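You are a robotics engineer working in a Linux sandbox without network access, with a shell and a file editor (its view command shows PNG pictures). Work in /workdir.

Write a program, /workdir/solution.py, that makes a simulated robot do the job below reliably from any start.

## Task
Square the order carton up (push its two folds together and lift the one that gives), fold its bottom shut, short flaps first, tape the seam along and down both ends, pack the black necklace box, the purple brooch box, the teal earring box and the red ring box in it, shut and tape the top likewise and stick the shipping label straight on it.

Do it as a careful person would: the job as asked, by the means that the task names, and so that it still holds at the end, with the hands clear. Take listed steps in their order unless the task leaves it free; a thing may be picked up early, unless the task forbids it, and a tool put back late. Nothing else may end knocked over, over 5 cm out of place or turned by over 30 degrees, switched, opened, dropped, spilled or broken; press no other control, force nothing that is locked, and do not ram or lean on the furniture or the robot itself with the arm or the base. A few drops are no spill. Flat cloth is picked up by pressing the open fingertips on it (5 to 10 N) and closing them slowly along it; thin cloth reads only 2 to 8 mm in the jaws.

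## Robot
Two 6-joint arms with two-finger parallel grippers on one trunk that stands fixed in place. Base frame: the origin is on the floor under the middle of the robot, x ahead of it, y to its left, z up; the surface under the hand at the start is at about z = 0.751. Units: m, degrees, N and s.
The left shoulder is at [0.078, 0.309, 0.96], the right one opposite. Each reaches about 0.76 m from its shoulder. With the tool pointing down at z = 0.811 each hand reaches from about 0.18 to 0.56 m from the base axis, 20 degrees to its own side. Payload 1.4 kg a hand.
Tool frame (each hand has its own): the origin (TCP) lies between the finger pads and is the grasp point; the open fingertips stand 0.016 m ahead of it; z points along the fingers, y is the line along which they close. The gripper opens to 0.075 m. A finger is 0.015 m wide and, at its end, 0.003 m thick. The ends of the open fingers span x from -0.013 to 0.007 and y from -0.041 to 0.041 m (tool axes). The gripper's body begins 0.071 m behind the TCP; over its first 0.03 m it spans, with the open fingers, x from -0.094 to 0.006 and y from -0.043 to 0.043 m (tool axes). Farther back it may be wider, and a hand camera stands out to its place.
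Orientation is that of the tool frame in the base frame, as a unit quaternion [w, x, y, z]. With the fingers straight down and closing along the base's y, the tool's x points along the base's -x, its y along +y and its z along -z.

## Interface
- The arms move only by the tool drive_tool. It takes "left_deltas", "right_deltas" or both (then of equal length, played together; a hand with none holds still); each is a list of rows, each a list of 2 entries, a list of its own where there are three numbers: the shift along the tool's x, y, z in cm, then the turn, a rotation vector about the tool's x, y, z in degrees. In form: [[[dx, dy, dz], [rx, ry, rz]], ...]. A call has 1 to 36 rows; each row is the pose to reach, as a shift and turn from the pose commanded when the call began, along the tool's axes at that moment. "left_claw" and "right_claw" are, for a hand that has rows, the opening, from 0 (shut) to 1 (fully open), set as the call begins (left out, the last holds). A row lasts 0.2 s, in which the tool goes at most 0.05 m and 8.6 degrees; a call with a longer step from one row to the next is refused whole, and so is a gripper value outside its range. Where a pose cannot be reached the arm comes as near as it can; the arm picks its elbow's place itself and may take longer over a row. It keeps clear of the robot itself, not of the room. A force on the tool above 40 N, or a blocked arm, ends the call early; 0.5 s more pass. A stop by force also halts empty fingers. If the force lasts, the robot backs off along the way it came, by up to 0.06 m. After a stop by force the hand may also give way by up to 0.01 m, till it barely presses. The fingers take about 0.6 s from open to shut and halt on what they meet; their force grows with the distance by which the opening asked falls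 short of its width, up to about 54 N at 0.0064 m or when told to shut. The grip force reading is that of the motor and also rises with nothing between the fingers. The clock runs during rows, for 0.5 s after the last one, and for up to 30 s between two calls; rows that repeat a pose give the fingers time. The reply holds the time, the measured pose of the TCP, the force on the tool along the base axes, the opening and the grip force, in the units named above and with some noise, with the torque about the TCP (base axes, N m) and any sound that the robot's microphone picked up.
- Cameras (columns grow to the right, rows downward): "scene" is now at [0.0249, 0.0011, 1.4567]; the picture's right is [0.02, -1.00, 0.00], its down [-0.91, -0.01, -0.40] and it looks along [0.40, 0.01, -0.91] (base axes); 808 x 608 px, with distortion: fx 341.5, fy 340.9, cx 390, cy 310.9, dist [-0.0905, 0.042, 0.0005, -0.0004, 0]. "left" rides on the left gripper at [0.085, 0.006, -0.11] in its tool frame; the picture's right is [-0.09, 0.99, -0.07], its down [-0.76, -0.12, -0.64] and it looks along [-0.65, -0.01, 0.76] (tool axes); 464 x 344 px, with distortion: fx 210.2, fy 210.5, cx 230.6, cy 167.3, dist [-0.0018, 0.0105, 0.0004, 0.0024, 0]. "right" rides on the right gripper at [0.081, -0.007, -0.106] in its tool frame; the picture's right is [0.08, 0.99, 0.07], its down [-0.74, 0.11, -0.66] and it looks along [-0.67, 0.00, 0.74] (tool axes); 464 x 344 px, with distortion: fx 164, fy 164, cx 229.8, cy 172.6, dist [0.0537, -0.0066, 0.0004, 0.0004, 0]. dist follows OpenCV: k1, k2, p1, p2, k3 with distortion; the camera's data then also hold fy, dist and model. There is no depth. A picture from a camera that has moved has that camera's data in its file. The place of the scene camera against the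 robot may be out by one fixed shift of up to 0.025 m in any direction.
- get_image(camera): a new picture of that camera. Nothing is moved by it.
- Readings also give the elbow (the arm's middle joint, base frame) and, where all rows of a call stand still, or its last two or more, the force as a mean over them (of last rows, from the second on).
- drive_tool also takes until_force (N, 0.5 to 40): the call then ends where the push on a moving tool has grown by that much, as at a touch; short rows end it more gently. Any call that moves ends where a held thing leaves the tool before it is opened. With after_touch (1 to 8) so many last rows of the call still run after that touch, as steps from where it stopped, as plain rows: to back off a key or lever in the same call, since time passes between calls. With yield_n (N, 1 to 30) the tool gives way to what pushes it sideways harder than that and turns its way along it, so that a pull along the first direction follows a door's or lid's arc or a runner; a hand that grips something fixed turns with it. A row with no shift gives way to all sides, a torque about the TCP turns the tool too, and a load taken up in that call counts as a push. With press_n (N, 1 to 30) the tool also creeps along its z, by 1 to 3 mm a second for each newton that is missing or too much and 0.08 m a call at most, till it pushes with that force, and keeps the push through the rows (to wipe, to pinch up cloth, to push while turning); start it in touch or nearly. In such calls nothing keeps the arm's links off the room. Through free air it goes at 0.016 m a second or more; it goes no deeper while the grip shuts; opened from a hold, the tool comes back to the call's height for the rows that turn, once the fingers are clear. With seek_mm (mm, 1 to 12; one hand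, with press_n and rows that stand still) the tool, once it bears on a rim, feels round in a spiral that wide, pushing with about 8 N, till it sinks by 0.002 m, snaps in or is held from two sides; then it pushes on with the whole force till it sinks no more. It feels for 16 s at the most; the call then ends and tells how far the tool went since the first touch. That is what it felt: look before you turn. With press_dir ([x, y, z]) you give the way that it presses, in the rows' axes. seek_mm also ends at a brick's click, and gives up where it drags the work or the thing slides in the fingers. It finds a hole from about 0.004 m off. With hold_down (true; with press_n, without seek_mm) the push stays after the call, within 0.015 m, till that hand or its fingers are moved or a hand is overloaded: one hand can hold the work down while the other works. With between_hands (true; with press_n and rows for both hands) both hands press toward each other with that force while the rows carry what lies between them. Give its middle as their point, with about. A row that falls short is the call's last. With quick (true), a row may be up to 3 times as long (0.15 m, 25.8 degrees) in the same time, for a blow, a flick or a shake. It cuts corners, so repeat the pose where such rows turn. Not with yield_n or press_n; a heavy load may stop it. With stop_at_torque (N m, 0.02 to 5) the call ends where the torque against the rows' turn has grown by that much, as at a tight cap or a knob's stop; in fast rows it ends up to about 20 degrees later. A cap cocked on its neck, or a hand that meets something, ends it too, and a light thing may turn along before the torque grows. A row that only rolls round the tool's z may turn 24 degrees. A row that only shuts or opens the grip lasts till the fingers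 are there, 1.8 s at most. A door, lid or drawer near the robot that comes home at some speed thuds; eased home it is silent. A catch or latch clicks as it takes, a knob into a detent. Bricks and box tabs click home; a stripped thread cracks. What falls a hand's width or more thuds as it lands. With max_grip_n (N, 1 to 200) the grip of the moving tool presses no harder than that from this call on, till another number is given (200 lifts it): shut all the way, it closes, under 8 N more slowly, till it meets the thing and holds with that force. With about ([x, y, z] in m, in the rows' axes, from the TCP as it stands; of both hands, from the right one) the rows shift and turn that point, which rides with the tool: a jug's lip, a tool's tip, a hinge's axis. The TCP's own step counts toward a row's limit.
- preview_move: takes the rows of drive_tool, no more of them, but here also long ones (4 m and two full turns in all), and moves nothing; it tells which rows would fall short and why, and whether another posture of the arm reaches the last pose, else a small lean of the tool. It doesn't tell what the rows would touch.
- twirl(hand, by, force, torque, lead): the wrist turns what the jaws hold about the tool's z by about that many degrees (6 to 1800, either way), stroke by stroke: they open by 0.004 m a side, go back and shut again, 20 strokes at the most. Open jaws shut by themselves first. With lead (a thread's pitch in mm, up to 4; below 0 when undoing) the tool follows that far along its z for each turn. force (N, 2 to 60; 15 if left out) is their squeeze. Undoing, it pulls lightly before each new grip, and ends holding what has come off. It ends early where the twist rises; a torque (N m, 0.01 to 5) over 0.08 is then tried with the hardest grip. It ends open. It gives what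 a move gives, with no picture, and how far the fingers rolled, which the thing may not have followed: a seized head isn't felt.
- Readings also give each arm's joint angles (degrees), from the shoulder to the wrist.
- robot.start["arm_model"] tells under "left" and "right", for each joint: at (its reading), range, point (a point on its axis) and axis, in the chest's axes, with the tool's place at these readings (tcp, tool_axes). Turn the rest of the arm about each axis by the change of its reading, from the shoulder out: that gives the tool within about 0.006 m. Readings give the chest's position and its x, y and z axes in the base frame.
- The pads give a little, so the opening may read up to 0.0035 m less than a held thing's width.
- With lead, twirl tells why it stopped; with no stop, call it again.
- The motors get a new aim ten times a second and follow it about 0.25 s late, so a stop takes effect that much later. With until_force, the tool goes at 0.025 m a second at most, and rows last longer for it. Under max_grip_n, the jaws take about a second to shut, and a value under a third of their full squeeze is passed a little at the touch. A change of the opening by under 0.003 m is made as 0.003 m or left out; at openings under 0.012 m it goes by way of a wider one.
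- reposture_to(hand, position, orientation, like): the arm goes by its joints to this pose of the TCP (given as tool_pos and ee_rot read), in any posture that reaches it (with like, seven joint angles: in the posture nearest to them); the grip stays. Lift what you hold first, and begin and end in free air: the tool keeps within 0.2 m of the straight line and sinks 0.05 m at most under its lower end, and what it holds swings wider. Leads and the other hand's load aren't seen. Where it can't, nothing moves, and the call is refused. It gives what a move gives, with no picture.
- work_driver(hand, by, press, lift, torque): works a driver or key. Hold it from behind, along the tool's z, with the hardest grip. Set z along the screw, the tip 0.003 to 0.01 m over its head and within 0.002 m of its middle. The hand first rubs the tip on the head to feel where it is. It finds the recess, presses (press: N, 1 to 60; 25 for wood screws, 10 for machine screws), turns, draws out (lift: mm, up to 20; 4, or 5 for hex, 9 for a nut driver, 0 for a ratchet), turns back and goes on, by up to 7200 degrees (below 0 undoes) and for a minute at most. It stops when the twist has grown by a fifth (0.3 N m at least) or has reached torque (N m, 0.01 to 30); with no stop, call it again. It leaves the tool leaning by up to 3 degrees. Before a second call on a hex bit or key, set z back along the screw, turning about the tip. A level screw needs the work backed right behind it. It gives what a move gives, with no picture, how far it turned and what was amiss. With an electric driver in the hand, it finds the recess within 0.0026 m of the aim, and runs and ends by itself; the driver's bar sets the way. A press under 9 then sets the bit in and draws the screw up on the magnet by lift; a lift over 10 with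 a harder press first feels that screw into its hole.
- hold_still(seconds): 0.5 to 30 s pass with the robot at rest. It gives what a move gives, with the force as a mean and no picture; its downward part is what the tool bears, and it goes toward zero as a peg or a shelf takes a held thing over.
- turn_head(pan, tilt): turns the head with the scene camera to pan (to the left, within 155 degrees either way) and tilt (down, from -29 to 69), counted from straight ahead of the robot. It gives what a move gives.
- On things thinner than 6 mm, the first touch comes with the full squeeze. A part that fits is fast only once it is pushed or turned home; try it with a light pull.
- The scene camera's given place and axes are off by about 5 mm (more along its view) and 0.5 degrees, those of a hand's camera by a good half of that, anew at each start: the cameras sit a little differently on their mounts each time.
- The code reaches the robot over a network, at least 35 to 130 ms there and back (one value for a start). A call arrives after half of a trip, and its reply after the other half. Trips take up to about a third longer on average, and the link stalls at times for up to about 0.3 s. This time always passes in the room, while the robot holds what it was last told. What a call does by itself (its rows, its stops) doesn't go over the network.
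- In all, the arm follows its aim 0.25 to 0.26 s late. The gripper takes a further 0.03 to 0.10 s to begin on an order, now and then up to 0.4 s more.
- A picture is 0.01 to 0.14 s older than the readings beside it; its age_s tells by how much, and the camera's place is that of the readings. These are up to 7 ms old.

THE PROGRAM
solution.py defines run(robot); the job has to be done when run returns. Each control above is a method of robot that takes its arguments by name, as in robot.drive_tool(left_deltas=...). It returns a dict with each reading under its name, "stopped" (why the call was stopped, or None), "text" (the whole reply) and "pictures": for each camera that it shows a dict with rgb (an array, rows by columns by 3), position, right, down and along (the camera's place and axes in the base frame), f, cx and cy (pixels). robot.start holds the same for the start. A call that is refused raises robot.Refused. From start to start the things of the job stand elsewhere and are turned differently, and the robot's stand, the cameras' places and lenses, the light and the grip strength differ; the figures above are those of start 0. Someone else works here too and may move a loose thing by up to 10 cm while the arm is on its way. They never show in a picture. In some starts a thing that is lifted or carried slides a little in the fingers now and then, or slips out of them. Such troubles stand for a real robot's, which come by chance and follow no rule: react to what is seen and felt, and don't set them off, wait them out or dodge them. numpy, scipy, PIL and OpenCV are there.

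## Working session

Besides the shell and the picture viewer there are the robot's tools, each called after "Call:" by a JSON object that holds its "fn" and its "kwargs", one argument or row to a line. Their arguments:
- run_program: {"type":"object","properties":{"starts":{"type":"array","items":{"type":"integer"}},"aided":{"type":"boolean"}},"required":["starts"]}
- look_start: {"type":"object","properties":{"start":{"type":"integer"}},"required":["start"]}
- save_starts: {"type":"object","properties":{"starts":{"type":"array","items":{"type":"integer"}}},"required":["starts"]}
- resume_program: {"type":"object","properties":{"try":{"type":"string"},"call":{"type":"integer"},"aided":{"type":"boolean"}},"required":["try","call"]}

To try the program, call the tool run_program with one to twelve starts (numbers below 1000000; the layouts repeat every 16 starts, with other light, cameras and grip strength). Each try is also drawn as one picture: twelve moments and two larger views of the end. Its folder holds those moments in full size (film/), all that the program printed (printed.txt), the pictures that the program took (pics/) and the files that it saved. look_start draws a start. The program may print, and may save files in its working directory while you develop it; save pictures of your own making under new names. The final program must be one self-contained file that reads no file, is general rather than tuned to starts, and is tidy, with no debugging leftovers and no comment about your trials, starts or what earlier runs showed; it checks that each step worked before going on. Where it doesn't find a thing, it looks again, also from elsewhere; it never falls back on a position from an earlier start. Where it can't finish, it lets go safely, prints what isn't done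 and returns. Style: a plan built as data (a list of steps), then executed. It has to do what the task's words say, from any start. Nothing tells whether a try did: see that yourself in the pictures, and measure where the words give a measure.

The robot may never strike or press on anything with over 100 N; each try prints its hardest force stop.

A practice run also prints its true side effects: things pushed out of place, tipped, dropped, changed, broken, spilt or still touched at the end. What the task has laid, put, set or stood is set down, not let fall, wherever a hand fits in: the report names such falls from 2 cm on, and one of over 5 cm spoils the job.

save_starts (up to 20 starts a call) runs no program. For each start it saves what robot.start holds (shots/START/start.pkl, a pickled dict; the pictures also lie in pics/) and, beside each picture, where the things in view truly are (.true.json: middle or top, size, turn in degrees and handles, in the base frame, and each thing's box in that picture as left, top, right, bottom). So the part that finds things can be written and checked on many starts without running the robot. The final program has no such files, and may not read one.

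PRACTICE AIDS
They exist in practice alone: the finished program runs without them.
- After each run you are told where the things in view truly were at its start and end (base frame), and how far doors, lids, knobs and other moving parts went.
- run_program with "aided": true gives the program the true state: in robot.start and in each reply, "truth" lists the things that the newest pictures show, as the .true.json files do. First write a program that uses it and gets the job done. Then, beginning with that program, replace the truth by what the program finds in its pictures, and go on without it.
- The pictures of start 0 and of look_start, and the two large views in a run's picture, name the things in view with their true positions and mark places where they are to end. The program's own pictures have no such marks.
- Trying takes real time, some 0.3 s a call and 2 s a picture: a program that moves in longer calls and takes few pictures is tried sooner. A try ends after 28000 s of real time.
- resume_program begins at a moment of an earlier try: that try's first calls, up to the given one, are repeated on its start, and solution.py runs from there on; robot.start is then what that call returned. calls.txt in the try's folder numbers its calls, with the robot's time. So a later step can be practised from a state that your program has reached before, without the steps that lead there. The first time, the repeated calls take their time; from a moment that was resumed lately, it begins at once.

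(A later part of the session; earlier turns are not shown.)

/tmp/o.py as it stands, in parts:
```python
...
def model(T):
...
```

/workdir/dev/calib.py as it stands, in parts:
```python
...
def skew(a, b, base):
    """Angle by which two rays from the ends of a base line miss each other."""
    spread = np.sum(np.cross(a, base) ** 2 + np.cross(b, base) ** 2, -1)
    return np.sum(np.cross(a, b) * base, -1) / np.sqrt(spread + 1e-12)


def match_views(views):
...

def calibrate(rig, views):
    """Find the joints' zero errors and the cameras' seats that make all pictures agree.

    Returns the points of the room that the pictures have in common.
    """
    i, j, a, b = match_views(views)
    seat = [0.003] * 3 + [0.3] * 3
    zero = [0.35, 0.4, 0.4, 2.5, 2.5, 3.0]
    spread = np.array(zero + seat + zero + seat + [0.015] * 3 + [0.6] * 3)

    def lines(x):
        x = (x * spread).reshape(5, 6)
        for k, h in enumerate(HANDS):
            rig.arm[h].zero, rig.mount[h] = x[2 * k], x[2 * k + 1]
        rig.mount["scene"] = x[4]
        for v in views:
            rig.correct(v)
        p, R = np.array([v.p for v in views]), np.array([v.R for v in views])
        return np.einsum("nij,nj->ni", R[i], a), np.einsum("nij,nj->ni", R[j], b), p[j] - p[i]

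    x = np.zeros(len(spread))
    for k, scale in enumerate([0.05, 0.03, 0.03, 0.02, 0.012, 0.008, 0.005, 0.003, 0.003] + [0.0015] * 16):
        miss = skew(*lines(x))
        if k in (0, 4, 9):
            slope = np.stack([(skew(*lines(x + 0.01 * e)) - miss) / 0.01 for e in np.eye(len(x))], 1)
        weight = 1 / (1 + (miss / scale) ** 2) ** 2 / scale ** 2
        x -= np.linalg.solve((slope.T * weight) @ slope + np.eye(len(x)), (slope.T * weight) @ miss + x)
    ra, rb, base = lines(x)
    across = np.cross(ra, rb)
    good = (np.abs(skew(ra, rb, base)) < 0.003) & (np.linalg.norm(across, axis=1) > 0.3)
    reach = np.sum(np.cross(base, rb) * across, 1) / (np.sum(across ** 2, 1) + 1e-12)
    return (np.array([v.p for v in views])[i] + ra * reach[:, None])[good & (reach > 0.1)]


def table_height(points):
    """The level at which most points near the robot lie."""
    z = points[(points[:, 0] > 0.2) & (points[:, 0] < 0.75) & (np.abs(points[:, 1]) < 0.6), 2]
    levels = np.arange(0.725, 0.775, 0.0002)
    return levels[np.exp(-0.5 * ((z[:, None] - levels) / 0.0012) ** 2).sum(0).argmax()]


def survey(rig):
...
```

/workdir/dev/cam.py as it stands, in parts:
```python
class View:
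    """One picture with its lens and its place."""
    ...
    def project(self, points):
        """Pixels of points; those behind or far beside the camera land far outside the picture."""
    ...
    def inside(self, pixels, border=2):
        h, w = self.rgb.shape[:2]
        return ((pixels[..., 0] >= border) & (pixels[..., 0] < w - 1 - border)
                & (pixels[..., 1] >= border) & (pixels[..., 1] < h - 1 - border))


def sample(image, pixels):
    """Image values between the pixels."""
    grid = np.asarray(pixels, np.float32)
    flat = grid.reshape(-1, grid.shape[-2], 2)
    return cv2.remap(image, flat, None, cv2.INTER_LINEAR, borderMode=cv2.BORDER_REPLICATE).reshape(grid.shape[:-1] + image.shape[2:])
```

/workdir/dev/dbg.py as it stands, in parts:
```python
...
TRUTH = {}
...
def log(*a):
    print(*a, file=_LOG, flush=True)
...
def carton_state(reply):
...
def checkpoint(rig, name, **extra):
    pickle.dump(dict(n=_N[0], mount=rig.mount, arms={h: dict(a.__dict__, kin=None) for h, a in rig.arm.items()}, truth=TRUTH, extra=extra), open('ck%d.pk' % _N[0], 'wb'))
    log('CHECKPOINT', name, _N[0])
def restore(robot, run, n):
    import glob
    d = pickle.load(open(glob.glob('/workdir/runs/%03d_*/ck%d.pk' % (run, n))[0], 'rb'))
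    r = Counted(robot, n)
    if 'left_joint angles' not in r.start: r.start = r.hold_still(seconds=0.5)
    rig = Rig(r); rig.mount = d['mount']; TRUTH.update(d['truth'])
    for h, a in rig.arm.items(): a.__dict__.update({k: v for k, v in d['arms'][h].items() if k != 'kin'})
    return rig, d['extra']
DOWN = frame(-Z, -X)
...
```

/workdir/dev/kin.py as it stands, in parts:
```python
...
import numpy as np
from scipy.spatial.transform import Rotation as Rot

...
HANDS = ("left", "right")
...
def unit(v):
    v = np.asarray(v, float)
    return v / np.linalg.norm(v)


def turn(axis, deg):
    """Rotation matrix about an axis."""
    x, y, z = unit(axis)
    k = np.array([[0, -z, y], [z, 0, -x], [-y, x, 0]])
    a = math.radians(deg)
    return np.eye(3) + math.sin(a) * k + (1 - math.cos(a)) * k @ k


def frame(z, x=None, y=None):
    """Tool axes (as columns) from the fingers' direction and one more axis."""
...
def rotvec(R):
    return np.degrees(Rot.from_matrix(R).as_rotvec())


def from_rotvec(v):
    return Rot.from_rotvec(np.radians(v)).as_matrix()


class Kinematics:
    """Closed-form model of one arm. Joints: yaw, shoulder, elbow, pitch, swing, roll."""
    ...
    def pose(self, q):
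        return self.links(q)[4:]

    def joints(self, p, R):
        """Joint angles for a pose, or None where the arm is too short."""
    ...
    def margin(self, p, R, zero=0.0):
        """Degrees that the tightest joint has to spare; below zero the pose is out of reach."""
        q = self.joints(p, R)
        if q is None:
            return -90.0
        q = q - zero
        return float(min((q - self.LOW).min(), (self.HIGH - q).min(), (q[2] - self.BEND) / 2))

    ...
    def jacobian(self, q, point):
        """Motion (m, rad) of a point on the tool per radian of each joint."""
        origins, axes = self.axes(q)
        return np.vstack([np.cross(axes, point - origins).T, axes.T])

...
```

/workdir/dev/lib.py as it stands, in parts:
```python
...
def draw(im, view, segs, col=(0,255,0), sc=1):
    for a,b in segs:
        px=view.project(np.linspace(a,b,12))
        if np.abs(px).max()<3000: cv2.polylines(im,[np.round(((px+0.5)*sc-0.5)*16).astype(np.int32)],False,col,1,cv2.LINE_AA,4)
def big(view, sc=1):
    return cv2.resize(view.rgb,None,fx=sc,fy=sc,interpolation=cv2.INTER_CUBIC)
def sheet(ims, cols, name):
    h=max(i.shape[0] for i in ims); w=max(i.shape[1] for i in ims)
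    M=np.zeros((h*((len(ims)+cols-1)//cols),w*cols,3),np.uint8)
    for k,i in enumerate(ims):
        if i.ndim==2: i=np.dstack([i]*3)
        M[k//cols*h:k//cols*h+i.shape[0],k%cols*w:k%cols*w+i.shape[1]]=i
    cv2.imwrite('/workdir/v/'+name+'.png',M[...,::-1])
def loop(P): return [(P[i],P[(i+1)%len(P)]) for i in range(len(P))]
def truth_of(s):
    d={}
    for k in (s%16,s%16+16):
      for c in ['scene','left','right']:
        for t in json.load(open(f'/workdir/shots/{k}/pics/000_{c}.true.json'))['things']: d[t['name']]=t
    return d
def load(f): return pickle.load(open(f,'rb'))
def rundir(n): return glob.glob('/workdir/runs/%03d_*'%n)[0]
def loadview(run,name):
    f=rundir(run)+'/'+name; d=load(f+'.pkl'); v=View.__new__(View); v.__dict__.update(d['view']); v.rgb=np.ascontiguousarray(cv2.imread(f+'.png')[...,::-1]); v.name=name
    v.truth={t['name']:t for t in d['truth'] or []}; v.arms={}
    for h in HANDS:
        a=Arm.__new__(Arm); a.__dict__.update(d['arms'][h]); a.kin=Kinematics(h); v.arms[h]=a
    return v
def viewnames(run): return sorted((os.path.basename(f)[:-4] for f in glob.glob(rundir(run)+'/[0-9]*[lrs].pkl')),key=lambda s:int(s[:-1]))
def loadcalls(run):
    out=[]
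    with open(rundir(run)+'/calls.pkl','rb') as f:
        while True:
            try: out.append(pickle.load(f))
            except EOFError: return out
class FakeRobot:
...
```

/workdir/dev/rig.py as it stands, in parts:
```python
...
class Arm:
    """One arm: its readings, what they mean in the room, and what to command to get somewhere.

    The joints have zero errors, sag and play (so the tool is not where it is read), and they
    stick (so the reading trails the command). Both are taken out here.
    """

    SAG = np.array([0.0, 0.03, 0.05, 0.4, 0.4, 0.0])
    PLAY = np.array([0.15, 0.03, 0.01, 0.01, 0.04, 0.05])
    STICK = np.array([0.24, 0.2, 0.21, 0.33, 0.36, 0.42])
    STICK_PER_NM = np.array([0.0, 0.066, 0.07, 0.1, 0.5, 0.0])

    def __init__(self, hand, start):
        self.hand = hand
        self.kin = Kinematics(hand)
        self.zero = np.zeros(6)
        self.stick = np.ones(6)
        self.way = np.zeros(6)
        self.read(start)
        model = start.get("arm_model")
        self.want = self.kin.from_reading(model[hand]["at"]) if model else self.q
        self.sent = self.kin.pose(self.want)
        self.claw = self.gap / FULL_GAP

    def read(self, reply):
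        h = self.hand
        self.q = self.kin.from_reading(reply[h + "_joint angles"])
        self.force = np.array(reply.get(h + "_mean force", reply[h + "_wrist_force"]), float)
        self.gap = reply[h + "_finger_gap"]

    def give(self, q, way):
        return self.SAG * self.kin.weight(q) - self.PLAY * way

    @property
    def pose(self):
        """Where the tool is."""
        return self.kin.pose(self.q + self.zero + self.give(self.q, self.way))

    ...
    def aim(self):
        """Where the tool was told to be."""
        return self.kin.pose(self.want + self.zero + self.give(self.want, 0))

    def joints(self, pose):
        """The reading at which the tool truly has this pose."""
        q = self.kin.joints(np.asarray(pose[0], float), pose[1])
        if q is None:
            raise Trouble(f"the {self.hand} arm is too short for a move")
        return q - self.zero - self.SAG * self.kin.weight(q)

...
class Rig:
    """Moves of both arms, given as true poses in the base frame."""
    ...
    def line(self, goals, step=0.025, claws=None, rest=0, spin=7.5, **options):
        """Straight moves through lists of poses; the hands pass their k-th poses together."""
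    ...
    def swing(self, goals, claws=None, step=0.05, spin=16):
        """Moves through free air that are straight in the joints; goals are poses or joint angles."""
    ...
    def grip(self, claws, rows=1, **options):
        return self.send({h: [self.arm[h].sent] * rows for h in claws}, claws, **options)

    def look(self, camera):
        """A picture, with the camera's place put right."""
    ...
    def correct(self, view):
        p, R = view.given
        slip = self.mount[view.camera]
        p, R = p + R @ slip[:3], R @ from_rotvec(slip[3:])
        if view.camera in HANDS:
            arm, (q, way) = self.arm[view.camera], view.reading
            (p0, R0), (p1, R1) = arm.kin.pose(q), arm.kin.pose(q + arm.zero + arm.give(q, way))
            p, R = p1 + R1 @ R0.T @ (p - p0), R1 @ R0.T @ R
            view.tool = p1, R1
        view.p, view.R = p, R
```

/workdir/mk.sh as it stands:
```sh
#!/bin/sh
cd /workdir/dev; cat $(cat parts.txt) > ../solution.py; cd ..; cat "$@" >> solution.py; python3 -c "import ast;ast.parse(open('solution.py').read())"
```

```bash
cd /workdir && cat > dev/tcal.py <<'E'
import sys; sys.path.insert(0,'dev')
from lib import *
def tmodel(T):
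    C = np.array(T['order carton back wall']['pivot']); Dp = np.array(T['order carton left wall']['pivot'])
    u=unit((np.array(T['order carton back wall']['pivot'])-T['order carton left wall']['centre'])*[1,1,0]); v=np.cross(Z,u); z0=T['red ring box']['foot_top_z'][0]
    A=Dp-0.145*u; A[2]=z0+0.005; C[2]=z0+0.01
    segs=loop([A-0.12*v,C-0.12*v,C+0.12*v,A+0.12*v])
    for n in ('black necklace box','purple brooch box','teal earring box','red ring box','shipping label'):
        t=T[n]; R=turn(Z,t['yaw']); s=np.array(t['size'])/2
        segs+=loop([t['centre']+R@(s*[a,b,1]) for a,b in ((1,1),(1,-1),(-1,-1),(-1,1))])
    return segs
if __name__=='__main__':
    run=int(sys.argv[1]); s=int(rundir(run).split('start')[1]); T=truth_of(s)
    V=[loadview(run,n) for n in viewnames(run)[:19]]
    rig=Rig(FakeRobot())
    i,j,a,b=match_views(V); print(len(i),[int(((i==k)|(j==k)).sum()) for k in range(19)])
    pts=calibrate(rig,V); print(len(pts),table_height(pts),T['red ring box']['foot_top_z'][0])
    for h in HANDS: print(rig.arm[h].zero,rig.mount[h]*[1000,1000,1000,1,1,1])
    print(rig.mount['scene']*[1000,1000,1000,1,1,1])
    segs=tmodel(T); ims=[]
    for v in [V[k] for k in (0,2,6,10,14,1,3,7,11,18)]:
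        im=big(v); draw(im,v,segs); ims.append(cv2.resize(im if v.camera!='scene' else im[100:444,120:584],None,fx=.8,fy=.8,interpolation=cv2.INTER_AREA))
    sheet(ims,5,'a')
E
python3 dev/tcal.py 7
```

```text
5486 [771, 463, 534, 600, 545, 536, 573, 692, 596, 611, 297, 291, 543, 513, 509, 603, 843, 679, 773]
2301 0.7419999999999981 0.745
[ 1.419  0.734 -0.598  2.925  1.616 -0.28 ] [-2.516  1.892 -2.441  0.177 -0.011  0.043]
[ 1.103  0.436 -0.311 -2.221  1.862  0.834] [ 0.16   0.115  0.573 -0.061  0.236  0.234]
[-7.171  6.619  8.866 -1.447 -1.575 -1.887]
```

View /workdir/v/a.png

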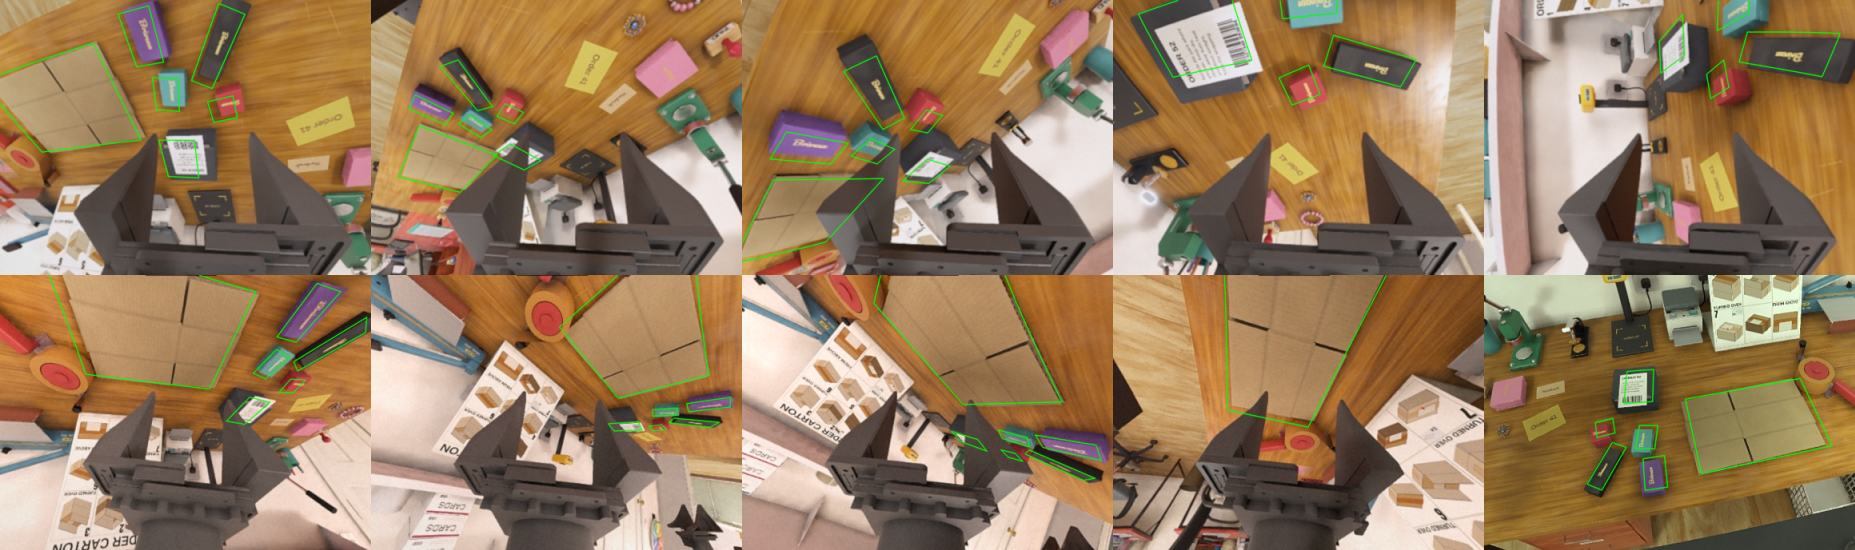

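```bash
cd /workdir && python3 - <<'E'
s=open('/workdir/dev/calib.py').read()
a=s.index('def calibrate'); b=s.index('def table_height')
s=s[:a]+'''def calibrate(rig, views):
    """Find the joints' zero errors and the cameras' seats that make all pictures agree.

    Returns the points of the room that the pictures have in common.
    """
    i, j, a, b = match_views(views)
    seat = [0.002] * 3 + [0.25] * 3
    zero = [0.4, 0.4, 0.4, 2.5, 2.5, 3.0]
    spread = np.array(zero + seat + zero + seat + [0.008] * 3 + [0.45] * 3)
    slack = np.tile([0.0005] * 3 + [0.1] * 3, len(views))
    shared, size = len(spread), len(spread) + len(slack)

    def places(x):
        errors = (x[:shared] * spread).reshape(5, 6)
        for k, h in enumerate(HANDS):
            rig.arm[h].zero, rig.mount[h] = errors[2 * k], errors[2 * k + 1]
        rig.mount["scene"] = errors[4]
        for v in views:
            rig.correct(v)
        return np.array([np.r_[v.p, rotvec(v.R @ v.given[1].T)] for v in views]) + (x[shared:] * slack).reshape(-1, 6)

    given = np.array([v.given[1] for v in views])

    def lines(first, second):
        return (np.einsum("nij,nj->ni", (from_rotvec(first[:, 3:]) @ given)[i], a),
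                np.einsum("nij,nj->ni", (from_rotvec(second[:, 3:]) @ given)[j], b), second[j, :3] - first[i, :3])

    x, nudges = np.zeros(size), 1e-5 * np.eye(6)
    cells = np.repeat(np.arange(len(i)), 12), (np.c_[i, j].repeat(6, 1) * 6 + np.arange(12) % 6).ravel()
    for k, scale in enumerate([0.05, 0.03, 0.03, 0.02, 0.012, 0.008, 0.005, 0.005, 0.003, 0.003] + [0.002] * 20):
        if k in (0, 10):
            moved = np.stack([(places(x + 0.01 * e) - places(x - 0.01 * e)).ravel() / 0.02 for e in np.eye(size)[:shared]], 1)
            chain = np.c_[moved, np.diag(slack)]
        at = places(x)
        miss = skew(*lines(at, at))
        slope = np.stack([skew(*lines(at + e, at)) for e in nudges] + [skew(*lines(at, at + e)) for e in nudges], 1)
        weight = 1 / (1 + (miss / scale) ** 2) / scale
        slope = csr_matrix((((slope - miss[:, None]) * 1e5 * weight[:, None]).ravel(), cells), shape=(len(i), len(slack)))
        x -= np.linalg.solve(chain.T @ (slope.T @ slope).toarray() @ chain + np.eye(size), chain.T @ (slope.T @ (weight * miss)) + x)
    at = places(x)
    rig.debug = x[shared:].reshape(-1, 6), slope, at
    ra, rb, base = lines(at, at)
    across = np.cross(ra, rb)
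    good = (np.abs(skew(ra, rb, base)) < 0.003) & (np.linalg.norm(across, axis=1) > 0.3)
    reach = np.sum(np.cross(base, rb) * across, 1) / (np.sum(across ** 2, 1) + 1e-12)
    return (at[i, :3] + ra * reach[:, None])[good & (reach > 0.1)]


'''+s[b:]
open('/workdir/dev/calib.py','w').write(s)
s=open('/workdir/dev/kin.py').read()
s=s.replace('from scipy.spatial','from scipy.sparse import csr_matrix\nfrom scipy.spatial')
open('/workdir/dev/kin.py','w').write(s)
E
cat >> dev/cam.py <<'E'


def colour_planes(view):
    """The picture as lightness and two colour differences, which shadows change little."""
    if not hasattr(view, "planes"):
        r, g, b = np.log(cv2.GaussianBlur(view.rgb.astype(np.float32), (0, 0), 0.6) + 12).transpose(2, 0, 1)
        view.planes = np.dstack([0.3 * r + 0.5 * g + 0.2 * b, r - g, (r + g) / 2 - b])
    return view.planes


def strung(segments, counts=None, spacing=0.005):
    """Points along segments (n x 2 x 3), their directions, and how many each segment got."""
    segments = np.asarray(segments, float)
    runs = segments[:, 1] - segments[:, 0]
    lengths = np.linalg.norm(runs, axis=1)
    if counts is None:
        counts = np.maximum(1, np.round(lengths / spacing)).astype(int)
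    owner = np.repeat(np.arange(len(counts)), counts)
    share = (np.arange(len(owner)) - np.repeat(np.cumsum(counts) - counts, counts) + 0.5) / counts[owner]
    return segments[owner, 0] + share[:, None] * runs[owner], (runs / lengths[:, None])[owner], counts


def edge_profile(view, points, directions, reach, mix):
    """How sharply the picture changes across the expected edges, within reach pixels of them."""
    pixels = view.project(points)
    along = view.project(points + 1e-4 * directions) - pixels
    along /= np.linalg.norm(along, axis=1, keepdims=True) + 1e-12
    normal = along[:, ::-1] * [1, -1]
    offsets = np.arange(-reach - 1, reach + 1.1, 0.5)
    strip = pixels[:, None] + offsets[:, None] * normal[:, None]
    values = sum(sample(colour_planes(view), strip + s * along[:, None]) for s in (-1.2, 0, 1.2)) / 3
    return pixels, normal, offsets[2:-2], np.linalg.norm((values[:, 4:] - values[:, :-4]) * mix, axis=2)


def fit_edges(views, model, x, spread, reaches=(6, 4, 3, 2, 2), seen=None, mix=(1, 2, 2), faint=0.05, spacing=0.005):
    """Move a wire model onto the pictures' edges.

    model(x, view) gives the segments, seen(x, view, points) which points of them show.
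    Returns the parameters and the share of visible points that lie on an edge.
    """
    x, spread = np.array(x, float), np.array(spread, float)
    first, share = x.copy(), 0.0
    for reach in reaches:
        slopes, misses, weights = [], [], []
        for view in views:
            points, directions, counts = strung(model(x, view), spacing=spacing)
            pixels, normal, offsets, strength = edge_profile(view, points, directions, reach, mix)
            rows = np.arange(len(points))
            inner = strength[:, 1:-1]
            peaks = np.where((inner >= strength[:, :-2]) & (inner >= strength[:, 2:]), inner, 0)
            k = (np.sqrt(peaks) * np.exp(-0.5 * (offsets[1:-1] / reach) ** 2)).argmax(1)
            low, top, high = strength[rows, k], strength[rows, k + 1], strength[rows, k + 2]
            shown = view.inside(pixels) & (seen(x, view, points) if seen else True)
            moved = [view.project(strung(model(x + 0.01 * e, view), counts)[0]) - pixels for e in np.diag(spread)]
            slopes.append(100 * np.sum(np.array(moved) * normal, 2).T[shown])
            misses.append((offsets[k + 1] + np.clip(0.25 * (high - low) / (2 * top - low - high + 1e-9), -0.25, 0.25))[shown])
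            weights.append(np.clip(peaks[rows, k] / faint - 1, 0, 1)[shown])
        slope, miss, weight = np.vstack(slopes), np.concatenate(misses), np.concatenate(weights)
        step = np.zeros(len(x))
        for scale in (reach, reach / 2, reach / 3, reach / 4):
            w = weight / (1 + ((miss - slope @ step) / scale) ** 2) ** 2 / 2
            step = np.linalg.solve((slope.T * w) @ slope + np.eye(len(x)), (slope.T * w) @ miss - (x - first) / spread)
        x += step * spread
        share = float(np.sum(weight * (np.abs(miss - slope @ step) < 1)) / max(len(miss), 12))
    return x, share
E
cat >> dev/tcal.py <<'E'
    print('slack rms',rig.debug[0].std(0))
    segs=np.array(segs); c=np.array([.45,0,.76])
    for cam in ('left','right','scene'):
        x,sh=fit_edges([v for v in V if v.camera==cam],lambda x,v:(segs-c)@from_rotvec(x[3:]).T+c+x[:3],np.zeros(6),[.01]*3+[1]*3,reaches=(12,8,6,4,3,2,2))
        print(cam,x*[1000,1000,1000,1,1,1],sh)
E
python3 dev/tcal.py 7
```

```text
5486 [771, 463, 534, 600, 545, 536, 573, 692, 596, 611, 297, 291, 543, 513, 509, 603, 843, 679, 773]
2390 0.7435999999999979 0.745
[ 0.995  0.356 -0.439  3.008  1.678 -0.339] [-1.699  1.67   0.069  0.158 -0.096 -0.013]
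[ 0.862  0.017  0.081 -2.058  1.866  0.884] [ 0.778  0.735  0.134 -0.142  0.166  0.13 ]
[-8.548  8.171  9.213 -1.331 -1.288 -1.493]
slack rms [0.397 0.449 0.374 0.572 0.571 0.512]
left [-4.617 11.889 -2.482 -0.092 -0.134  1.584] 0.7155789924327771
right [-3.787 14.315 -2.701 -0.309  0.194  1.227] 0.6534513197020749
scene [-2.79  11.745 -4.591 -0.373 -0.65   1.157] 0.8206106870229007
```

```bash
cd /workdir && cat > /tmp/c.py <<'E'
import sys; sys.path.insert(0,'dev')
import lib
from lib import *
from tcal import tmodel
src=open('dev/calib.py').read()
def trial(run,label,*subs):
    s=src
    for a,b in subs:
        assert a in s,a
        s=s.replace(a,b)
    exec(s,lib.__dict__)
    T=truth_of(int(rundir(run).split('start')[1]))
    V=[loadview(run,n) for n in viewnames(run)[:19]]
    rig=Rig(FakeRobot())
    for v in V: rig.correct(v)
    pts=lib.calibrate(rig,V)
    segs=np.array(tmodel(T)); c=np.array([.45,0,.76])
    x,sh=fit_edges(V[:-1],lambda x,v:(segs-c)@from_rotvec(x[3:]).T+c+x[:3],np.zeros(6),[.01]*3+[1]*3,reaches=(12,8,6,4,3,2,2))
    np.set_printoptions(precision=2)
    print(label,len(pts),x*[1000,1000,1000,1,1,1],round(sh,2),rig.arm['left'].zero[:3],rig.arm['right'].zero[:3],rig.mount['scene']*[1000,1000,1000,1,1,1])
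    return rig,V
if __name__=='__main__':
  trial(7,'more',('[0.002] * 20','[0.002] * 150'))
  trial(7,'softer start',('** 2) / scale','** 2) / (scale*max(1,scale/0.001))'))
  trial(7,'tight',('zero = [0.4, 0.4, 0.4','zero = [0.1, 0.1, 0.1'),('[0.45] * 3','[0.15] * 3'))
  rig,V=trial(7,'nooffset',('- 0.25)','- 0.0)'))
  rig,V=trial(7,'offset',('- 0.25)','+ 0.25)'))
  rig,V=trial(7,'offset',('- 0.25)','- 0.75)'))
  i,j,a,b=match_views(V); cam=np.array([v.camera[0] for v in V]); import collections; print(collections.Counter(''.join(sorted(x)) for x in zip(cam[i],cam[j])))
E
python3 /tmp/c.py
```

```text
more 2390 [-4.69 11.92 -2.24 -0.11  0.02  1.54] 0.66 [ 1.    0.36 -0.44] [0.86 0.02 0.08] [-8.55  8.17  9.21 -1.33 -1.29 -1.49]
softer start 1931 [-4.52 11.72 -2.62 -0.11 -0.02  1.58] 0.67 [ 0.98  0.37 -0.37] [ 0.74  0.11 -0.03] [-2.01  3.57  2.96 -0.19 -0.21 -0.12]
tight 2360 [-5.31  7.3  -2.8  -0.21 -0.24  1.1 ] 0.59 [ 0.32  0.09 -0.18] [ 0.12 -0.02  0.1 ] [-15.69  20.64  11.13  -0.44  -0.45  -0.66]
nooffset 2388 [-4.71 11.61 -2.47 -0.15  0.07  1.5 ] 0.66 [ 1.01  0.35 -0.43] [0.88 0.01 0.09] [-9.14  7.88  9.36 -1.31 -1.3  -1.51]
offset 2379 [-4.55 11.33 -3.03 -0.09  0.07  1.56] 0.64 [ 1.01  0.34 -0.41] [ 0.89 -0.    0.11] [-9.72  7.61  9.48 -1.28 -1.3  -1.53]
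offset 2375 [-3.86 12.51 -1.92 -0.03  0.05  1.71] 0.63 [ 0.99  0.37 -0.43] [0.83 0.05 0.03] [-7.78  8.69  9.27 -1.37 -1.26 -1.48]
Counter({'ll': 1978, 'rr': 1749, 'lr': 984, 'rs': 496, 'ls': 275})
```

```bash
cd /workdir && cat > dev/ref.py <<'E'
"""truth-referenced per-view poses, then regress error structure"""
import sys; sys.path.insert(0,'dev')
from lib import *
from tcal import tmodel
np.set_printoptions(precision=2)
def views_of(run):
    if run!=6: return [loadview(run,n) for n in viewnames(run)[:19]]
    C=load(rundir(6)+'/calls.pkl'); V=[]
    for i in range(32):
        for h in HANDS:
            k=Kinematics(h); d=load(rundir(6)+'/%s%02d.pkl'%(h[0],i)); v=View(d['pic']); v.camera=h
            v.reading=d['arms'][h][2],np.clip((k.joints(*C[1+2*i]['aim'][h])-k.joints(*C[2*i]['aim'][h])),-1,1); V.append(v)
    v=View(load(rundir(6)+'/s0.pkl')['pic']); v.camera='scene'
    return V+[v]
def reference(run):
    f=rundir(run)+'/ref.pk'; V=views_of(run)
    if os.path.exists(f): return V,load(f)
    T=truth_of(int(rundir(run).split('start')[1])); rig=Rig(FakeRobot())
    for v in V: rig.correct(v)
    i,j,a,b=match_views(V); calibrate(rig,V); at=rig.debug[2].copy()
    segs=np.array(tmodel(T)); c=np.array([.45,0,.76])
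    x,sh=fit_edges(V[:-1],lambda x,v:(segs-c)@from_rotvec(x[3:6]).T*(1+x[6])+c+x[:3],np.zeros(7),[.01]*3+[1]*3+[.01],reaches=(12,8,6,4,3,2,2)); print('global',x*[1000,1000,1000,1,1,1,100],sh)
    given=np.array([v.given[1] for v in V]); at0=at.copy()
    lines=lambda f,s:(np.einsum("nij,nj->ni",(from_rotvec(f[:,3:])@given)[i],a),np.einsum("nij,nj->ni",(from_rotvec(s[:,3:])@given)[j],b),s[j,:3]-f[i,:3])
    cells = np.repeat(np.arange(len(i)), 12), (np.c_[i, j].repeat(6, 1) * 6 + np.arange(12) % 6).ravel(); nudges=1e-5*np.eye(6); pr=np.tile([.01]*3+[2]*3,len(V))
    for it in range(15):
        miss=skew(*lines(at,at)); slope=np.stack([skew(*lines(at+e,at)) for e in nudges]+[skew(*lines(at,at+e)) for e in nudges],1); w=1/(1+(miss/.002)**2)/.002
        S=csr_matrix((((slope-miss[:,None])*1e5*w[:,None]).ravel(),cells),shape=(len(i),len(pr))); H=(S.T@S).toarray()
        at-=np.linalg.solve(H+np.diag(pr**-2),S.T@(w*miss)+(at-at0).ravel()/pr**2).reshape(-1,6)
    for v,p in zip(V,at): v.p=p[:3]; v.R=from_rotvec(p[3:])@v.given[1]
    x,sh=fit_edges(V[:-1],lambda x,v:(segs-c)@from_rotvec(x[3:6]).T*(1+x[6])+c+x[:3],x,[.01]*3+[1]*3+[.01],reaches=(6,4,3,2,2)); print('global free',x*[1000,1000,1000,1,1,1,100],sh)
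    G=from_rotvec(x[3:6]); out=np.array([np.r_[G.T@(v.p-c-x[:3])/(1+x[6])+c-v.given[0],rotvec(G.T@v.R@v.given[1].T)] for v in V])
    pickle.dump(out,open(f,'wb')); return V,out
if __name__=='__main__':
  for run in map(int,sys.argv[1:]):
    V,E=reference(run); print('scene',E[-1]*[1000,1000,1000,1,1,1])
    for h in HANDS:
      k=Kinematics(h); A=[];b=[]
      for v,e in zip(V,E):
        if v.camera!=h: continue
        q,way=v.reading; p,R=k.pose(q); c=v.given[0]; J=k.jacobian(q,c); J[:3]*=np.radians(1)*1000
        M=np.zeros((6,6)); M[:3,:3]=M[3:,3:]=R; Bs=np.zeros((6,6)); Bs[:3,:3]=np.eye(3); Bs[:3,3:5]=(np.cross(np.eye(3),c-k.base).T*17.45)[:,:2]; Bs[3:5,3:5]=np.eye(2)
        W=np.r_[[1/.7]*3,[1/.1]*3]; A.append(np.c_[J,M,J*way,J*k.weight(q),Bs]*W[:,None]); b.append(e*[1000,1000,1000,1,1,1]*W)
      A=np.vstack(A);b=np.concatenate(b)
      for bs in (1e-3,1):
        pr=np.r_[[1,1,1,3,3,3],[3]*3,[.3]*3,[.2]*6,[.1]*3,[.5]*3,np.r_[[5]*3,[.5]*3]*bs]; w=np.ones(len(b))
        for _ in range(6): s=np.linalg.solve((A.T*w)@A+np.diag(pr**-2.),(A.T*w)@b); r=b-A@s; w=1/(1+(r/2)**2)
        s=s.reshape(-1,6); print(h[0],'rms %.2f'%np.sqrt(np.mean(w*r*r)),'zero',s[0],'mount',s[1][:3],'way',s[2],'sag',s[3][1:5],'base',s[4][:5])
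E
python3 dev/ref.py 7 6
```

```text
global [-4.8  12.34 -2.02 -0.12 -0.03  1.5  -0.23] 0.6625610014930647
global free [-4.65 11.44 -1.61 -0.26  0.07  1.45  0.07] 0.7222220730266303
scene [  5.3    3.21 -10.42   0.9    1.34   0.66]
l rms 1.11 zero [-0.87  2.34 -3.02  5.08  2.   -0.51] mount [-2.32 -0.74  5.44] way [-0.1   0.17  0.1   0.02  0.02 -0.07] sag [-0.11 -0.04 -0.11  0.43] base [ 0. -0.  0.  0.  0.]
l rms 0.54 zero [-0.56  0.09 -0.42  3.13  1.69 -0.34] mount [-1.42 -1.47 -1.62] way [-0.1  -0.02 -0.01  0.02 -0.01 -0.06] sag [0.04 0.04 0.54 0.33] base [13.06 -2.61  1.03  0.25 -0.03]
r rms 0.98 zero [-0.74 -1.15  1.35 -2.16  2.09  0.7 ] mount [ 0.05  0.28 -1.23] way [-0.08 -0.17 -0.2  -0.19 -0.15 -0.07] sag [ 0.11 -0.03  0.03 -0.4 ] base [-0. -0. -0.  0. -0.]
r rms 0.55 zero [-0.35 -0.27  0.2  -1.81  1.78  0.98] mount [-1.08  0.79  0.17] way [-0.09 -0.01 -0.11 -0.16 -0.1  -0.05] sag [ 0.05  0.03  0.07 -0.2 ] base [-3.62 -3.44 -0.96  0.18 -0.11]
global [-0.06 -7.4  -4.02 -0.42  0.25 -0.56  0.24] 0.6625656480282307
global free [-0.29 -7.32 -3.53 -0.51  0.21 -0.59  0.13] 0.6884930841136725
scene [12.26 -0.9  -7.63  0.43  0.83 -0.14]
l rms 0.88 zero [ 0.2  -1.1   0.09 -1.24 -0.86 -0.67] mount [ 3.44 -1.17 -4.3 ] way [-0.15 -0.03 -0.05 -0.05 -0.08 -0.08] sag [0.11 0.1  0.84 0.3 ] base [-0. -0.  0.  0. -0.]
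l rms 0.54 zero [ 0.41 -0.14  0.11 -1.5  -1.35 -0.58] mount [ 3.43 -1.01 -3.1 ] way [-0.16 -0.04 -0.01 -0.02 -0.07 -0.06] sag [0.06 0.01 0.52 0.48] base [-3.26  0.89  3.65  0.47 -0.09]
r rms 0.90 zero [ 0.37  0.74 -0.17  0.08 -0.11 -3.52] mount [-2.53  1.79  2.5 ] way [-0.23 -0.09 -0.05 -0.03 -0.03 -0.07] sag [ 0.02 -0.11  0.64 -0.03] base [ 0. -0. -0.  0. -0.]
r rms 0.57 zero [ 0.28  0.69 -0.22 -0.03 -0.52 -3.66] mount [-2.46  1.75  1.43] way [-0.18 -0.04 -0.03 -0.03 -0.03 -0.03] sag [0.04 0.04 0.64 0.55] base [ 2.58  1.6  -0.69  0.51 -0.56]
```

```bash
cd /workdir && python3 - <<'E'
s=open('/workdir/dev/calib.py').read()
s=s.replace("spread = np.array(zero + seat + zero + seat + [0.008] * 3 + [0.45] * 3)","spread = np.array(zero + seat + zero + seat + [0.01] * 3 + [0.6] * 3 + [0.003] * 6)")
s=s.replace("reshape(5, 6)","reshape(6, 6)").replace("            rig.arm[h].zero, rig.mount[h] = errors[2 * k], errors[2 * k + 1]\n","            rig.arm[h].set_errors(errors[2 * k], errors[5, 3 * k:3 * k + 3])\n            rig.mount[h] = errors[2 * k + 1]\n")
s=s.replace("slack = np.tile([0.0005] * 3 + [0.1] * 3","slack = np.tile([0.0004] * 3 + [0.07] * 3")
open('/workdir/dev/calib.py','w').write(s)
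s=open('/workdir/dev/rig.py').read()
s=s.replace("SAG = np.array([0.0, 0.03, 0.05, 0.4, 0.4, 0.0])","SAG = np.array([0.0, 0.045, 0.04, 0.5, 0.45, 0.0])").replace("PLAY = np.array([0.15, 0.03, 0.01, 0.01, 0.04, 0.05])","PLAY = np.array([0.14, 0.03, 0.03, 0.03, 0.05, 0.05])")
s=s.replace("        self.zero = np.zeros(6)\n","        self.zero, self.shift = np.zeros(6), np.zeros(3)\n")
s=s.replace('''    def give(self, q, way):
        return self.SAG * self.kin.weight(q) - self.PLAY * way
''','''    def set_errors(self, zero, shift):
        """The joints' zero errors, and by how much the tool is misplaced in the usual posture."""
        self.zero = zero
        self.shift = shift + self.kin.pose(self.USUAL)[0] - self.kin.pose(self.USUAL + zero)[0]

    def true_pose(self, q, way):
        p, R = self.kin.pose(q + self.zero + self.SAG * self.kin.weight(q) - self.PLAY * way)
        return p + self.shift, R
''')
s=s.replace("return self.kin.pose(self.q + self.zero + self.give(self.q, self.way))","return self.true_pose(self.q, self.way)").replace("return self.kin.pose(self.want + self.zero + self.give(self.want, 0))","return self.true_pose(self.want, 0)")
s=s.replace("np.asarray(pose[0], float), pose[1]","pose[0] - self.shift, pose[1]").replace("arm.kin.pose(q + arm.zero + arm.give(q, way))","arm.true_pose(q, way)")
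s=s.replace("    SAG = np","    USUAL = np.array([0.0, 10, 95, 75, 0, 0])\n    SAG = np")
open('/workdir/dev/rig.py','w').write(s)
E
cat > /tmp/c.py <<'E'
import sys; sys.path.insert(0,'dev')
from lib import *
from tcal import tmodel
from ref import views_of
for run,sl in ((7,slice(0,18)),(6,slice(0,18)),(6,slice(18,36)),(6,slice(36,54)),(6,slice(0,64))):
    T=truth_of(int(rundir(run).split('start')[1])); V=views_of(run); V=V[sl]+V[-1:]
    rig=Rig(FakeRobot())
    for v in V: rig.correct(v)
    pts=calibrate(rig,V); z=table_height(pts)
    segs=np.array(tmodel(T)); c=np.array([.45,0,.76])
    for VV in (V[:-1:2],V[1::2],V[-1:]):
        x,sh=fit_edges(VV,lambda x,v:(segs-c)@from_rotvec(x[3:]).T+c+x[:3],np.zeros(6),[.01]*3+[1]*3,reaches=(12,8,6,4,3,2,2))
        print('   ',x*[1000,1000,1000,1,1,1],round(sh,2))
    P=pts[(abs(pts[:,2]-z)<.004)&(pts[:,0]<.8)&(abs(pts[:,1])<.6)]; pl=np.linalg.lstsq(np.c_[P[:,:2]-[.45,0],np.ones(len(P))],P[:,2],rcond=None)[0]
    print(run,len(pts),len(P),round(z,4),T['red ring box']['foot_top_z'][0],np.degrees(pl[:2]),rig.arm['left'].zero,rig.arm['right'].zero,rig.mount['scene']*[1000,1000,1000,1,1,1])
E
python3 /tmp/c.py
```

```text
    [-3.22  0.18 -3.19 -0.11 -0.07  0.14] 0.73
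    [-3.94  1.39 -2.71 -0.18  0.02  0.08] 0.7
    [-2.67  0.41 -4.67 -0.19 -0.46  0.  ] 0.82
7 2390 581 0.743 0.745 [-0.25 -0.04] [-0.34  0.15 -0.4   3.16  1.62 -0.29] [-0.19  0.21  0.09 -2.36  1.81  1.07] [-5.85  5.6   9.95 -1.5  -0.68 -0.42]
    [-3.95 -0.64 -2.4  -0.4   0.26 -0.03] 0.68
    [-4.54 -1.33 -1.44 -0.56  0.32 -0.2 ] 0.67
    [-6.09 -0.73 -0.8  -0.51 -0.47 -0.23] 0.84
6 1424 280 0.7384 0.741 [-0.33 -0.13] [ 0.23 -0.02 -0.09 -1.37 -1.38 -0.72] [-0.    0.07  0.37 -0.27 -0.56 -3.84] [-8.61 -1.8  11.15 -0.84  0.39  0.2 ]
    [-4.11 -0.74 -1.41 -0.45  0.05 -0.06] 0.73
    [-4.84 -1.65 -0.4  -0.51  0.2  -0.06] 0.62
    [-4.46 -1.53 -1.11 -0.36 -0.58 -0.1 ] 0.84
6 1122 261 0.7396 0.741 [-0.22 -0.21] [ 0.19 -0.15  0.14 -1.74 -1.44 -0.8 ] [ 0.02  0.13 -0.1  -0.06 -0.51 -3.76] [-4.49 -1.68 12.15 -0.75  0.15  0.17]
    [-3.66 -0.46 -3.62 -0.3   0.71 -0.09] 0.62
    [-5.71 -1.21 -0.82 -0.49  0.37 -0.23] 0.67
    [-6.04 -1.22 -1.27 -0.31 -0.44 -0.19] 0.84
6 1115 282 0.7388 0.741 [-0.33 -0.18] [ 0.16  0.14 -0.06 -1.55 -1.23 -0.62] [ 0.11  0.3  -0.15  0.08 -0.44 -3.52] [-3.68 -3.21 11.27 -0.96  0.08  0.27]
    [-4.44 -0.27 -2.58 -0.32  0.25 -0.07] 0.69
    [-5.44 -1.19 -1.42 -0.52  0.29 -0.1 ] 0.66
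    [-6.04 -1.03 -0.76 -0.44 -0.33 -0.19] 0.85
6 14217 3976 0.7386 0.741 [-0.36 -0.16] [ 0.2   0.15  0.01 -1.59 -1.38 -0.71] [ 0.08  0.3  -0.06 -0.11 -0.52 -3.67] [-5.9  -4.99 10.89 -1.07  0.23  0.2 ]
```

```bash
cd /workdir
cat > /tmp/c.py <<'E'
import sys; sys.path.insert(0,'dev')
from lib import *
V=[loadview(7,n) for n in viewnames(7)[:19]]; rig=Rig(FakeRobot())
for v in V: rig.correct(v)
pts=calibrate(rig,V)
d=load(rundir(7)+'/ck40.pk'); d['mount']=rig.mount; d['extra']['z0']=table_height(pts)
for h in HANDS: d['arms'][h].update(zero=rig.arm[h].zero,shift=rig.arm[h].shift)
pickle.dump(d,open(rundir(7)+'/ck40.pk','wb'))
RL=frame([0.35,-0.8,-0.5],x=-Z)
print(rig.arm['left'].margin((np.array([.37,.06,1.0]),RL)))
for yaw in (20,110,-70): print(rig.arm['right'].margin((np.array([.41,-.1,.9]),turn(Z,yaw)@DOWN)))
E
python3 /tmp/c.py
cat > dev/exp5.py <<'E'

def run(robot):
    g, ex = restore(robot, 7, 40); z0 = ex['z0']
    L, Rr = g.arm['left'], g.arm['right']
    RL = frame([0.35, -0.8, -0.5], x=-Z)
    g.swing({'left': (np.array([.37, .06, 1.0]), RL), 'right': (np.array([.40, -.1, .9]), turn(Z, 20) @ DOWN)})
    g.grip({'right': 1}); g.look('left')
    g.grip({'right': 0}); g.look('left')
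    g.swing({'right': (np.array([.44, -.13, .9]), turn(Z, 110) @ DOWN)})
    g.grip({'right': 0}); g.look('left')
    g.grip({'right': 1}); g.look('left')
    T = TRUTH; off = np.array([-.0035, .0005, -.0025])
    C = np.array(T['order carton back wall']['pivot']) + off; Dp = np.array(T['order carton left wall']['pivot']) + off
    u = unit((C - Dp) * [1, 1, 0]); v = np.cross(Z, u)
    A = Dp - 0.145 * u; A[2] = z0; B = A + 0.21 * u
    RL = frame(-Z + 0.35 * u + 0.15 * v, x=-v); RR = frame(-Z - 0.5 * u + 0.15 * v, x=-v)
    tip = np.array([-0.003, 0, 0.016])
    pl = A - 0.012 * u; pr = B + 0.16 * u
    g.swing({'right': (pr + 0.12 * Z - RR @ tip, RR)}, claws={'right': 0.})
    g.swing({'left': (pl + 0.12 * Z - RL @ tip, RL)}, claws={'left': 0.})
    g.line({'left': (pl + 0.012 * Z - RL @ tip, RL), 'right': (pr + 0.012 * Z - RR @ tip, RR)}, step=0.015)
    g.line({'left': (pl - 0.003 * Z - RL @ tip, RL), 'right': (pr + 0.002 * Z - RR @ tip, RR)}, step=0.005)
    g.line({'right': (Rr.aim[0] - 0.02 * u, Rr.aim[1])}, step=0.005, rest=2)
    checkpoint(g, 'at folds', z0=z0, u=u, v=v, A=A)
    g.look('right'); g.look('left')
    o = Rr.aim[0] - 0.145 * u
    g.line({'right': (Rr.aim[0] - 0.008 * u, Rr.aim[1])}, step=0.005, rest=2)
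    for a0, a1 in ((0, 5), (5, 15), (15, 45), (45, 90), (90, 110)):
        g.line({'right': [(o + turn(-v, a) @ u * (0.137 - 0.012 * min(1, a / 60)), RR) for a in range(a0 + 5, a1 + 1, 5)]}, step=0.007, rest=2)
        g.look('scene')
    g.line({'right': [(o + turn(-v, a) @ u * 0.125, RR) for a in range(105, 30, -5)]}, step=0.012, rest=2)
    g.look('scene')
    r = g.robot.hold_still(seconds=5); log(carton_state(r))
    g.line({'left': (L.aim[0] + 0.1 * Z - 0.03 * u, L.aim[1]), 'right': (Rr.aim[0] + 0.04 * u, Rr.aim[1])})
    g.look('scene')
E
./mk.sh dev/exp5.py; sed -n 38,41p runs/007_start3/calls.txt
```

```text
48.78939720131511
11.816948046270653
17.776510323878597
19.85883748677469
38 26.2 s drive_tool
39 26.3 s get_image
40 29.9 s hold_still
41 34.4 s drive_tool
```

Call:
{"fn": "resume_program", "kwargs": {
  "try": "007_start3",
  "call": 40,
  "aided": true
}}

```text
start 3: the program ran to its end; ended at 75 s after 33 calls; force stops 0; side effects: none; picture: runs/008_start3/film.png
truly, at the start (base frame, m): order carton middle [0.466, -0.13, 0.746], turned -87.0 degrees; black necklace box middle [0.392, 0.201, 0.759], turned -120.0 degrees; order carton inside top [0.424, -0.132, 0.82], turned -87.0 degrees; purple brooch box middle [0.351, 0.082, 0.761], turned -90.0 degrees; teal earring box middle [0.457, 0.096, 0.76], turned -101.0 degrees; red ring box middle [0.498, 0.204, 0.765], turned -83.0 degrees; shipping label middle [0.595, 0.101, 0.82], turned -95.0 degrees; order carton left bottom flap middle [0.384, -0.101, 0.752], turned to 0.0 degrees (shut 90.0, open 0.0); order carton front bottom flap middle [0.382, -0.133, 0.746], turned to 0.0 degrees (shut 90.0, open 0.0); order carton left wall middle [0.465, -0.097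, 0.752], turned to 2.0 degrees (shut 90.0, open 0.0); order carton back bottom flap middle [0.389, -0.278, 0.755], turned to 0.0 degrees (shut 90.0, open 0.0); order carton back wall middle [0.473, -0.274, 0.755], turned to 178.0 degrees (shut 90.0, open 0.0); order carton left top flap middle [0.545, -0.093, 0.752], turned to 0.0 degrees (shut 90.0, open 0.0); order carton front top flap middle [0.55, -0.126, 0.746], turned to 0.0 degrees (shut 90.0, open 0.0); order carton back top flap middle [0.557, -0.271, 0.755], turned to 0.0 degrees (shut 90.0, open 0.0); label feeder middle [0.621, 0.098, 0.782], turned -95.0 degrees
truly, at the end (base frame, m): order carton middle [0.463, -0.098, 0.747], turned -87.0 degrees; black necklace box middle [0.392, 0.201, 0.759], turned -120.0 degrees; order carton inside top [0.421, -0.1, 0.821], turned -87.0 degrees; purple brooch box middle [0.351, 0.082, 0.761], turned -90.0 degrees; teal earring box middle [0.457, 0.096, 0.76], turned -101.0 degrees; red ring box middle [0.498, 0.204, 0.765], turned -83.0 degrees; shipping label middle [0.595, 0.101, 0.82], turned -95.0 degrees; order carton right wall middle [0.474, -0.275, 0.749], turned to 2.0 degrees (shut 90.0, open 0.0); red tape gun middle [0.553, -0.457, 0.774], turned 28.0 degrees; order carton left wall middle [0.462, -0.065, 0.752], turned to 2.0 degrees (shut 90.0, open 0.0); order carton right bottom flap middle [0.393, -0.28, 0.749], turned to 0.0 degrees (shut 90.0, open 0.0); order carton left bottom flap middle [0.381, -0.07, 0.752], turned to 0.2 degrees (shut 90.0, open 0.0); order carton back wall middle [0.472, -0.243, 0.755], turned to 178.0 degrees (shut 90.0, open 0.0); order carton left top flap middle [0.542, -0.061, 0.752], turned to 0.2 degrees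 (shut 90.0, open 0.0); order carton right top flap middle [0.554, -0.271, 0.749], turned to -0.0 degrees (shut 90.0, open 0.0); order carton back bottom flap middle [0.388, -0.248, 0.755], turned to 0.4 degrees (shut 90.0, open 0.0)
truly, parts that move: order carton left bottom flap turns from 90 (shut) to 0 (open) degrees: 0 at the start, 0 to 0.2 on the way, 0.2 at the end; order carton front bottom flap turns from 90 (shut) to 0 (open) degrees: 0 at the start, 0 to 0.1 on the way, 0.1 at the end; order carton left wall turns from 90 (shut) to 0 (open) degrees: 2 at the start, 2 to 2.1 on the way, 2 at the end; order carton back bottom flap turns from 90 (shut) to 0 (open) degrees: 0 at the start, 0 to 0.4 on the way, 0.4 at the end; order carton back wall turns from 90 (shut) to 0 (open) degrees: 178 at the start, 177.9 to 178 on the way, 178 at the end; order carton left top flap turns from 90 (shut) to 0 (open) degrees: 0 at the start, 0 to 0.2 on the way, 0.2 at the end; order carton front top flap turns from 90 (shut) to 0 (open) degrees: 0 at the start, 0 to 0 on the way, -0 at the end; order carton back top flap turns from 90 (shut) to 0 (open) degrees: 0 at the start, 0 to 0 on the way, 0 at the end
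```

```bash
cd /workdir; ./lg; head -3 $(ls -d runs/*/ | tail -1)/calls.txt
```

```text
/workdir/runs/008_start3/
#41 t=34 l[371 60 998] e[1 0 -2] f[2 0 1] g75.0 r[401 -99 899] e[0 1 -1] f[-2 -2 -2] g75.0  C[0.466,-0.13,0.746] y-87 t0 kw=178 label[0.595,0.101,0.82] y-95 t0 lw=2
#42 t=34 r[400 -98 899] e[0 1 -1] f[-4 -3 0] g75.0  
PIC 043l gun[0.552,-0.458,0.774] y28 t0
#44 t=36 r[401 -98 898] e[1 2 -2] f[-3 -1 0] g0.0  
PIC 045l 
#46 t=38 r[441 -131 899] e[1 -1 -1] f[2 1 0] g0.0  
#47 t=38 r[441 -131 899] e[1 -1 -1] f[4 2 0] g0.0  
PIC 048l 
#49 t=40 r[441 -130 900] e[1 0 0] f[4 2 0] g75.0  
PIC 050l 
#51 t=42 r[469 -403 876] e[0 -2 -1] f[-7 2 -2] g0.0  
#52 t=44 l[451 -8 876] e[-1 0 -2] f[-6 4 0] g0.0  
#53 t=46 l[450 -8 768] e[-2 0 -1] f[1 0 1] g0.0 r[467 -403 768] e[-2 -2 -1] f[5 -2 0] g0.0  
#54 t=47 l[449 -8 758] e[-3 0 3] f[0 1 5] g0.0 r[467 -403 758] e[-2 -2 -1] f[0 0 2] g0.0  
#55 t=48 r[468 -382 758] e[0 0 -1] f[7 -4 -2] g0.0  gun[0.553,-0.457,0.774] y28 t0
CHECKPOINT at folds 55
PIC 056r rw=2
PIC 057l C[0.466,-0.122,0.746] y-87 t0
#58 t=50 r[469 -377 758] e[1 -3 -1] f[7 -5 -2] g0.0  C[0.466,-0.118,0.747] y-87 t0
#59 t=51 r[470 -376 768] e[1 -4 -3] f[3 -3 -3] g0.0  C[0.467,-0.117,0.749] y-87 t2
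PIC 060s 
#61 t=53 r[474 -374 792] e[5 -8 -1] f[5 -5 -2] g0.0  C[0.468,-0.117,0.756] y-86 t5
PIC 062s 
#63 t=57 r[478 -360 848] e[12 -33 -1] f[5 -10 1] g0.0  C[0.469,-0.114,0.773] y-85 t15
PIC 064s 
#65 t=61 r[512 -323 898] e[50 -86 14] f[8 -18 7] g0.0  C[0.481,-0.099,0.788] y-78 t23
PIC 066s 
#67 t=64 r[541 -299 904] e[81 -105 27] f[4 -20 8] g0.0  C[0.49,-0.084,0.79] y-72 t25
PIC 068s 
#69 t=68 r[471 -347 828] e[4 -8 -2] f[-5 1 0] g0.0  C[0.467,-0.096,0.768] y-87 t12 kw=177
PIC 070s 

#72 t=75 l[451 23 853] e[0 0 -2] f[0 -1 -2] g0.0 r[467 -382 828] e[-1 -3 -2] f[-8 4 0] g0.0  C[0.463,-0.098,0.747] y-87 t0 kw=178
PIC 073s 
1 1.3 s turn_head
2 2.6 s drive_tool
3 3.6 s hold_still
```

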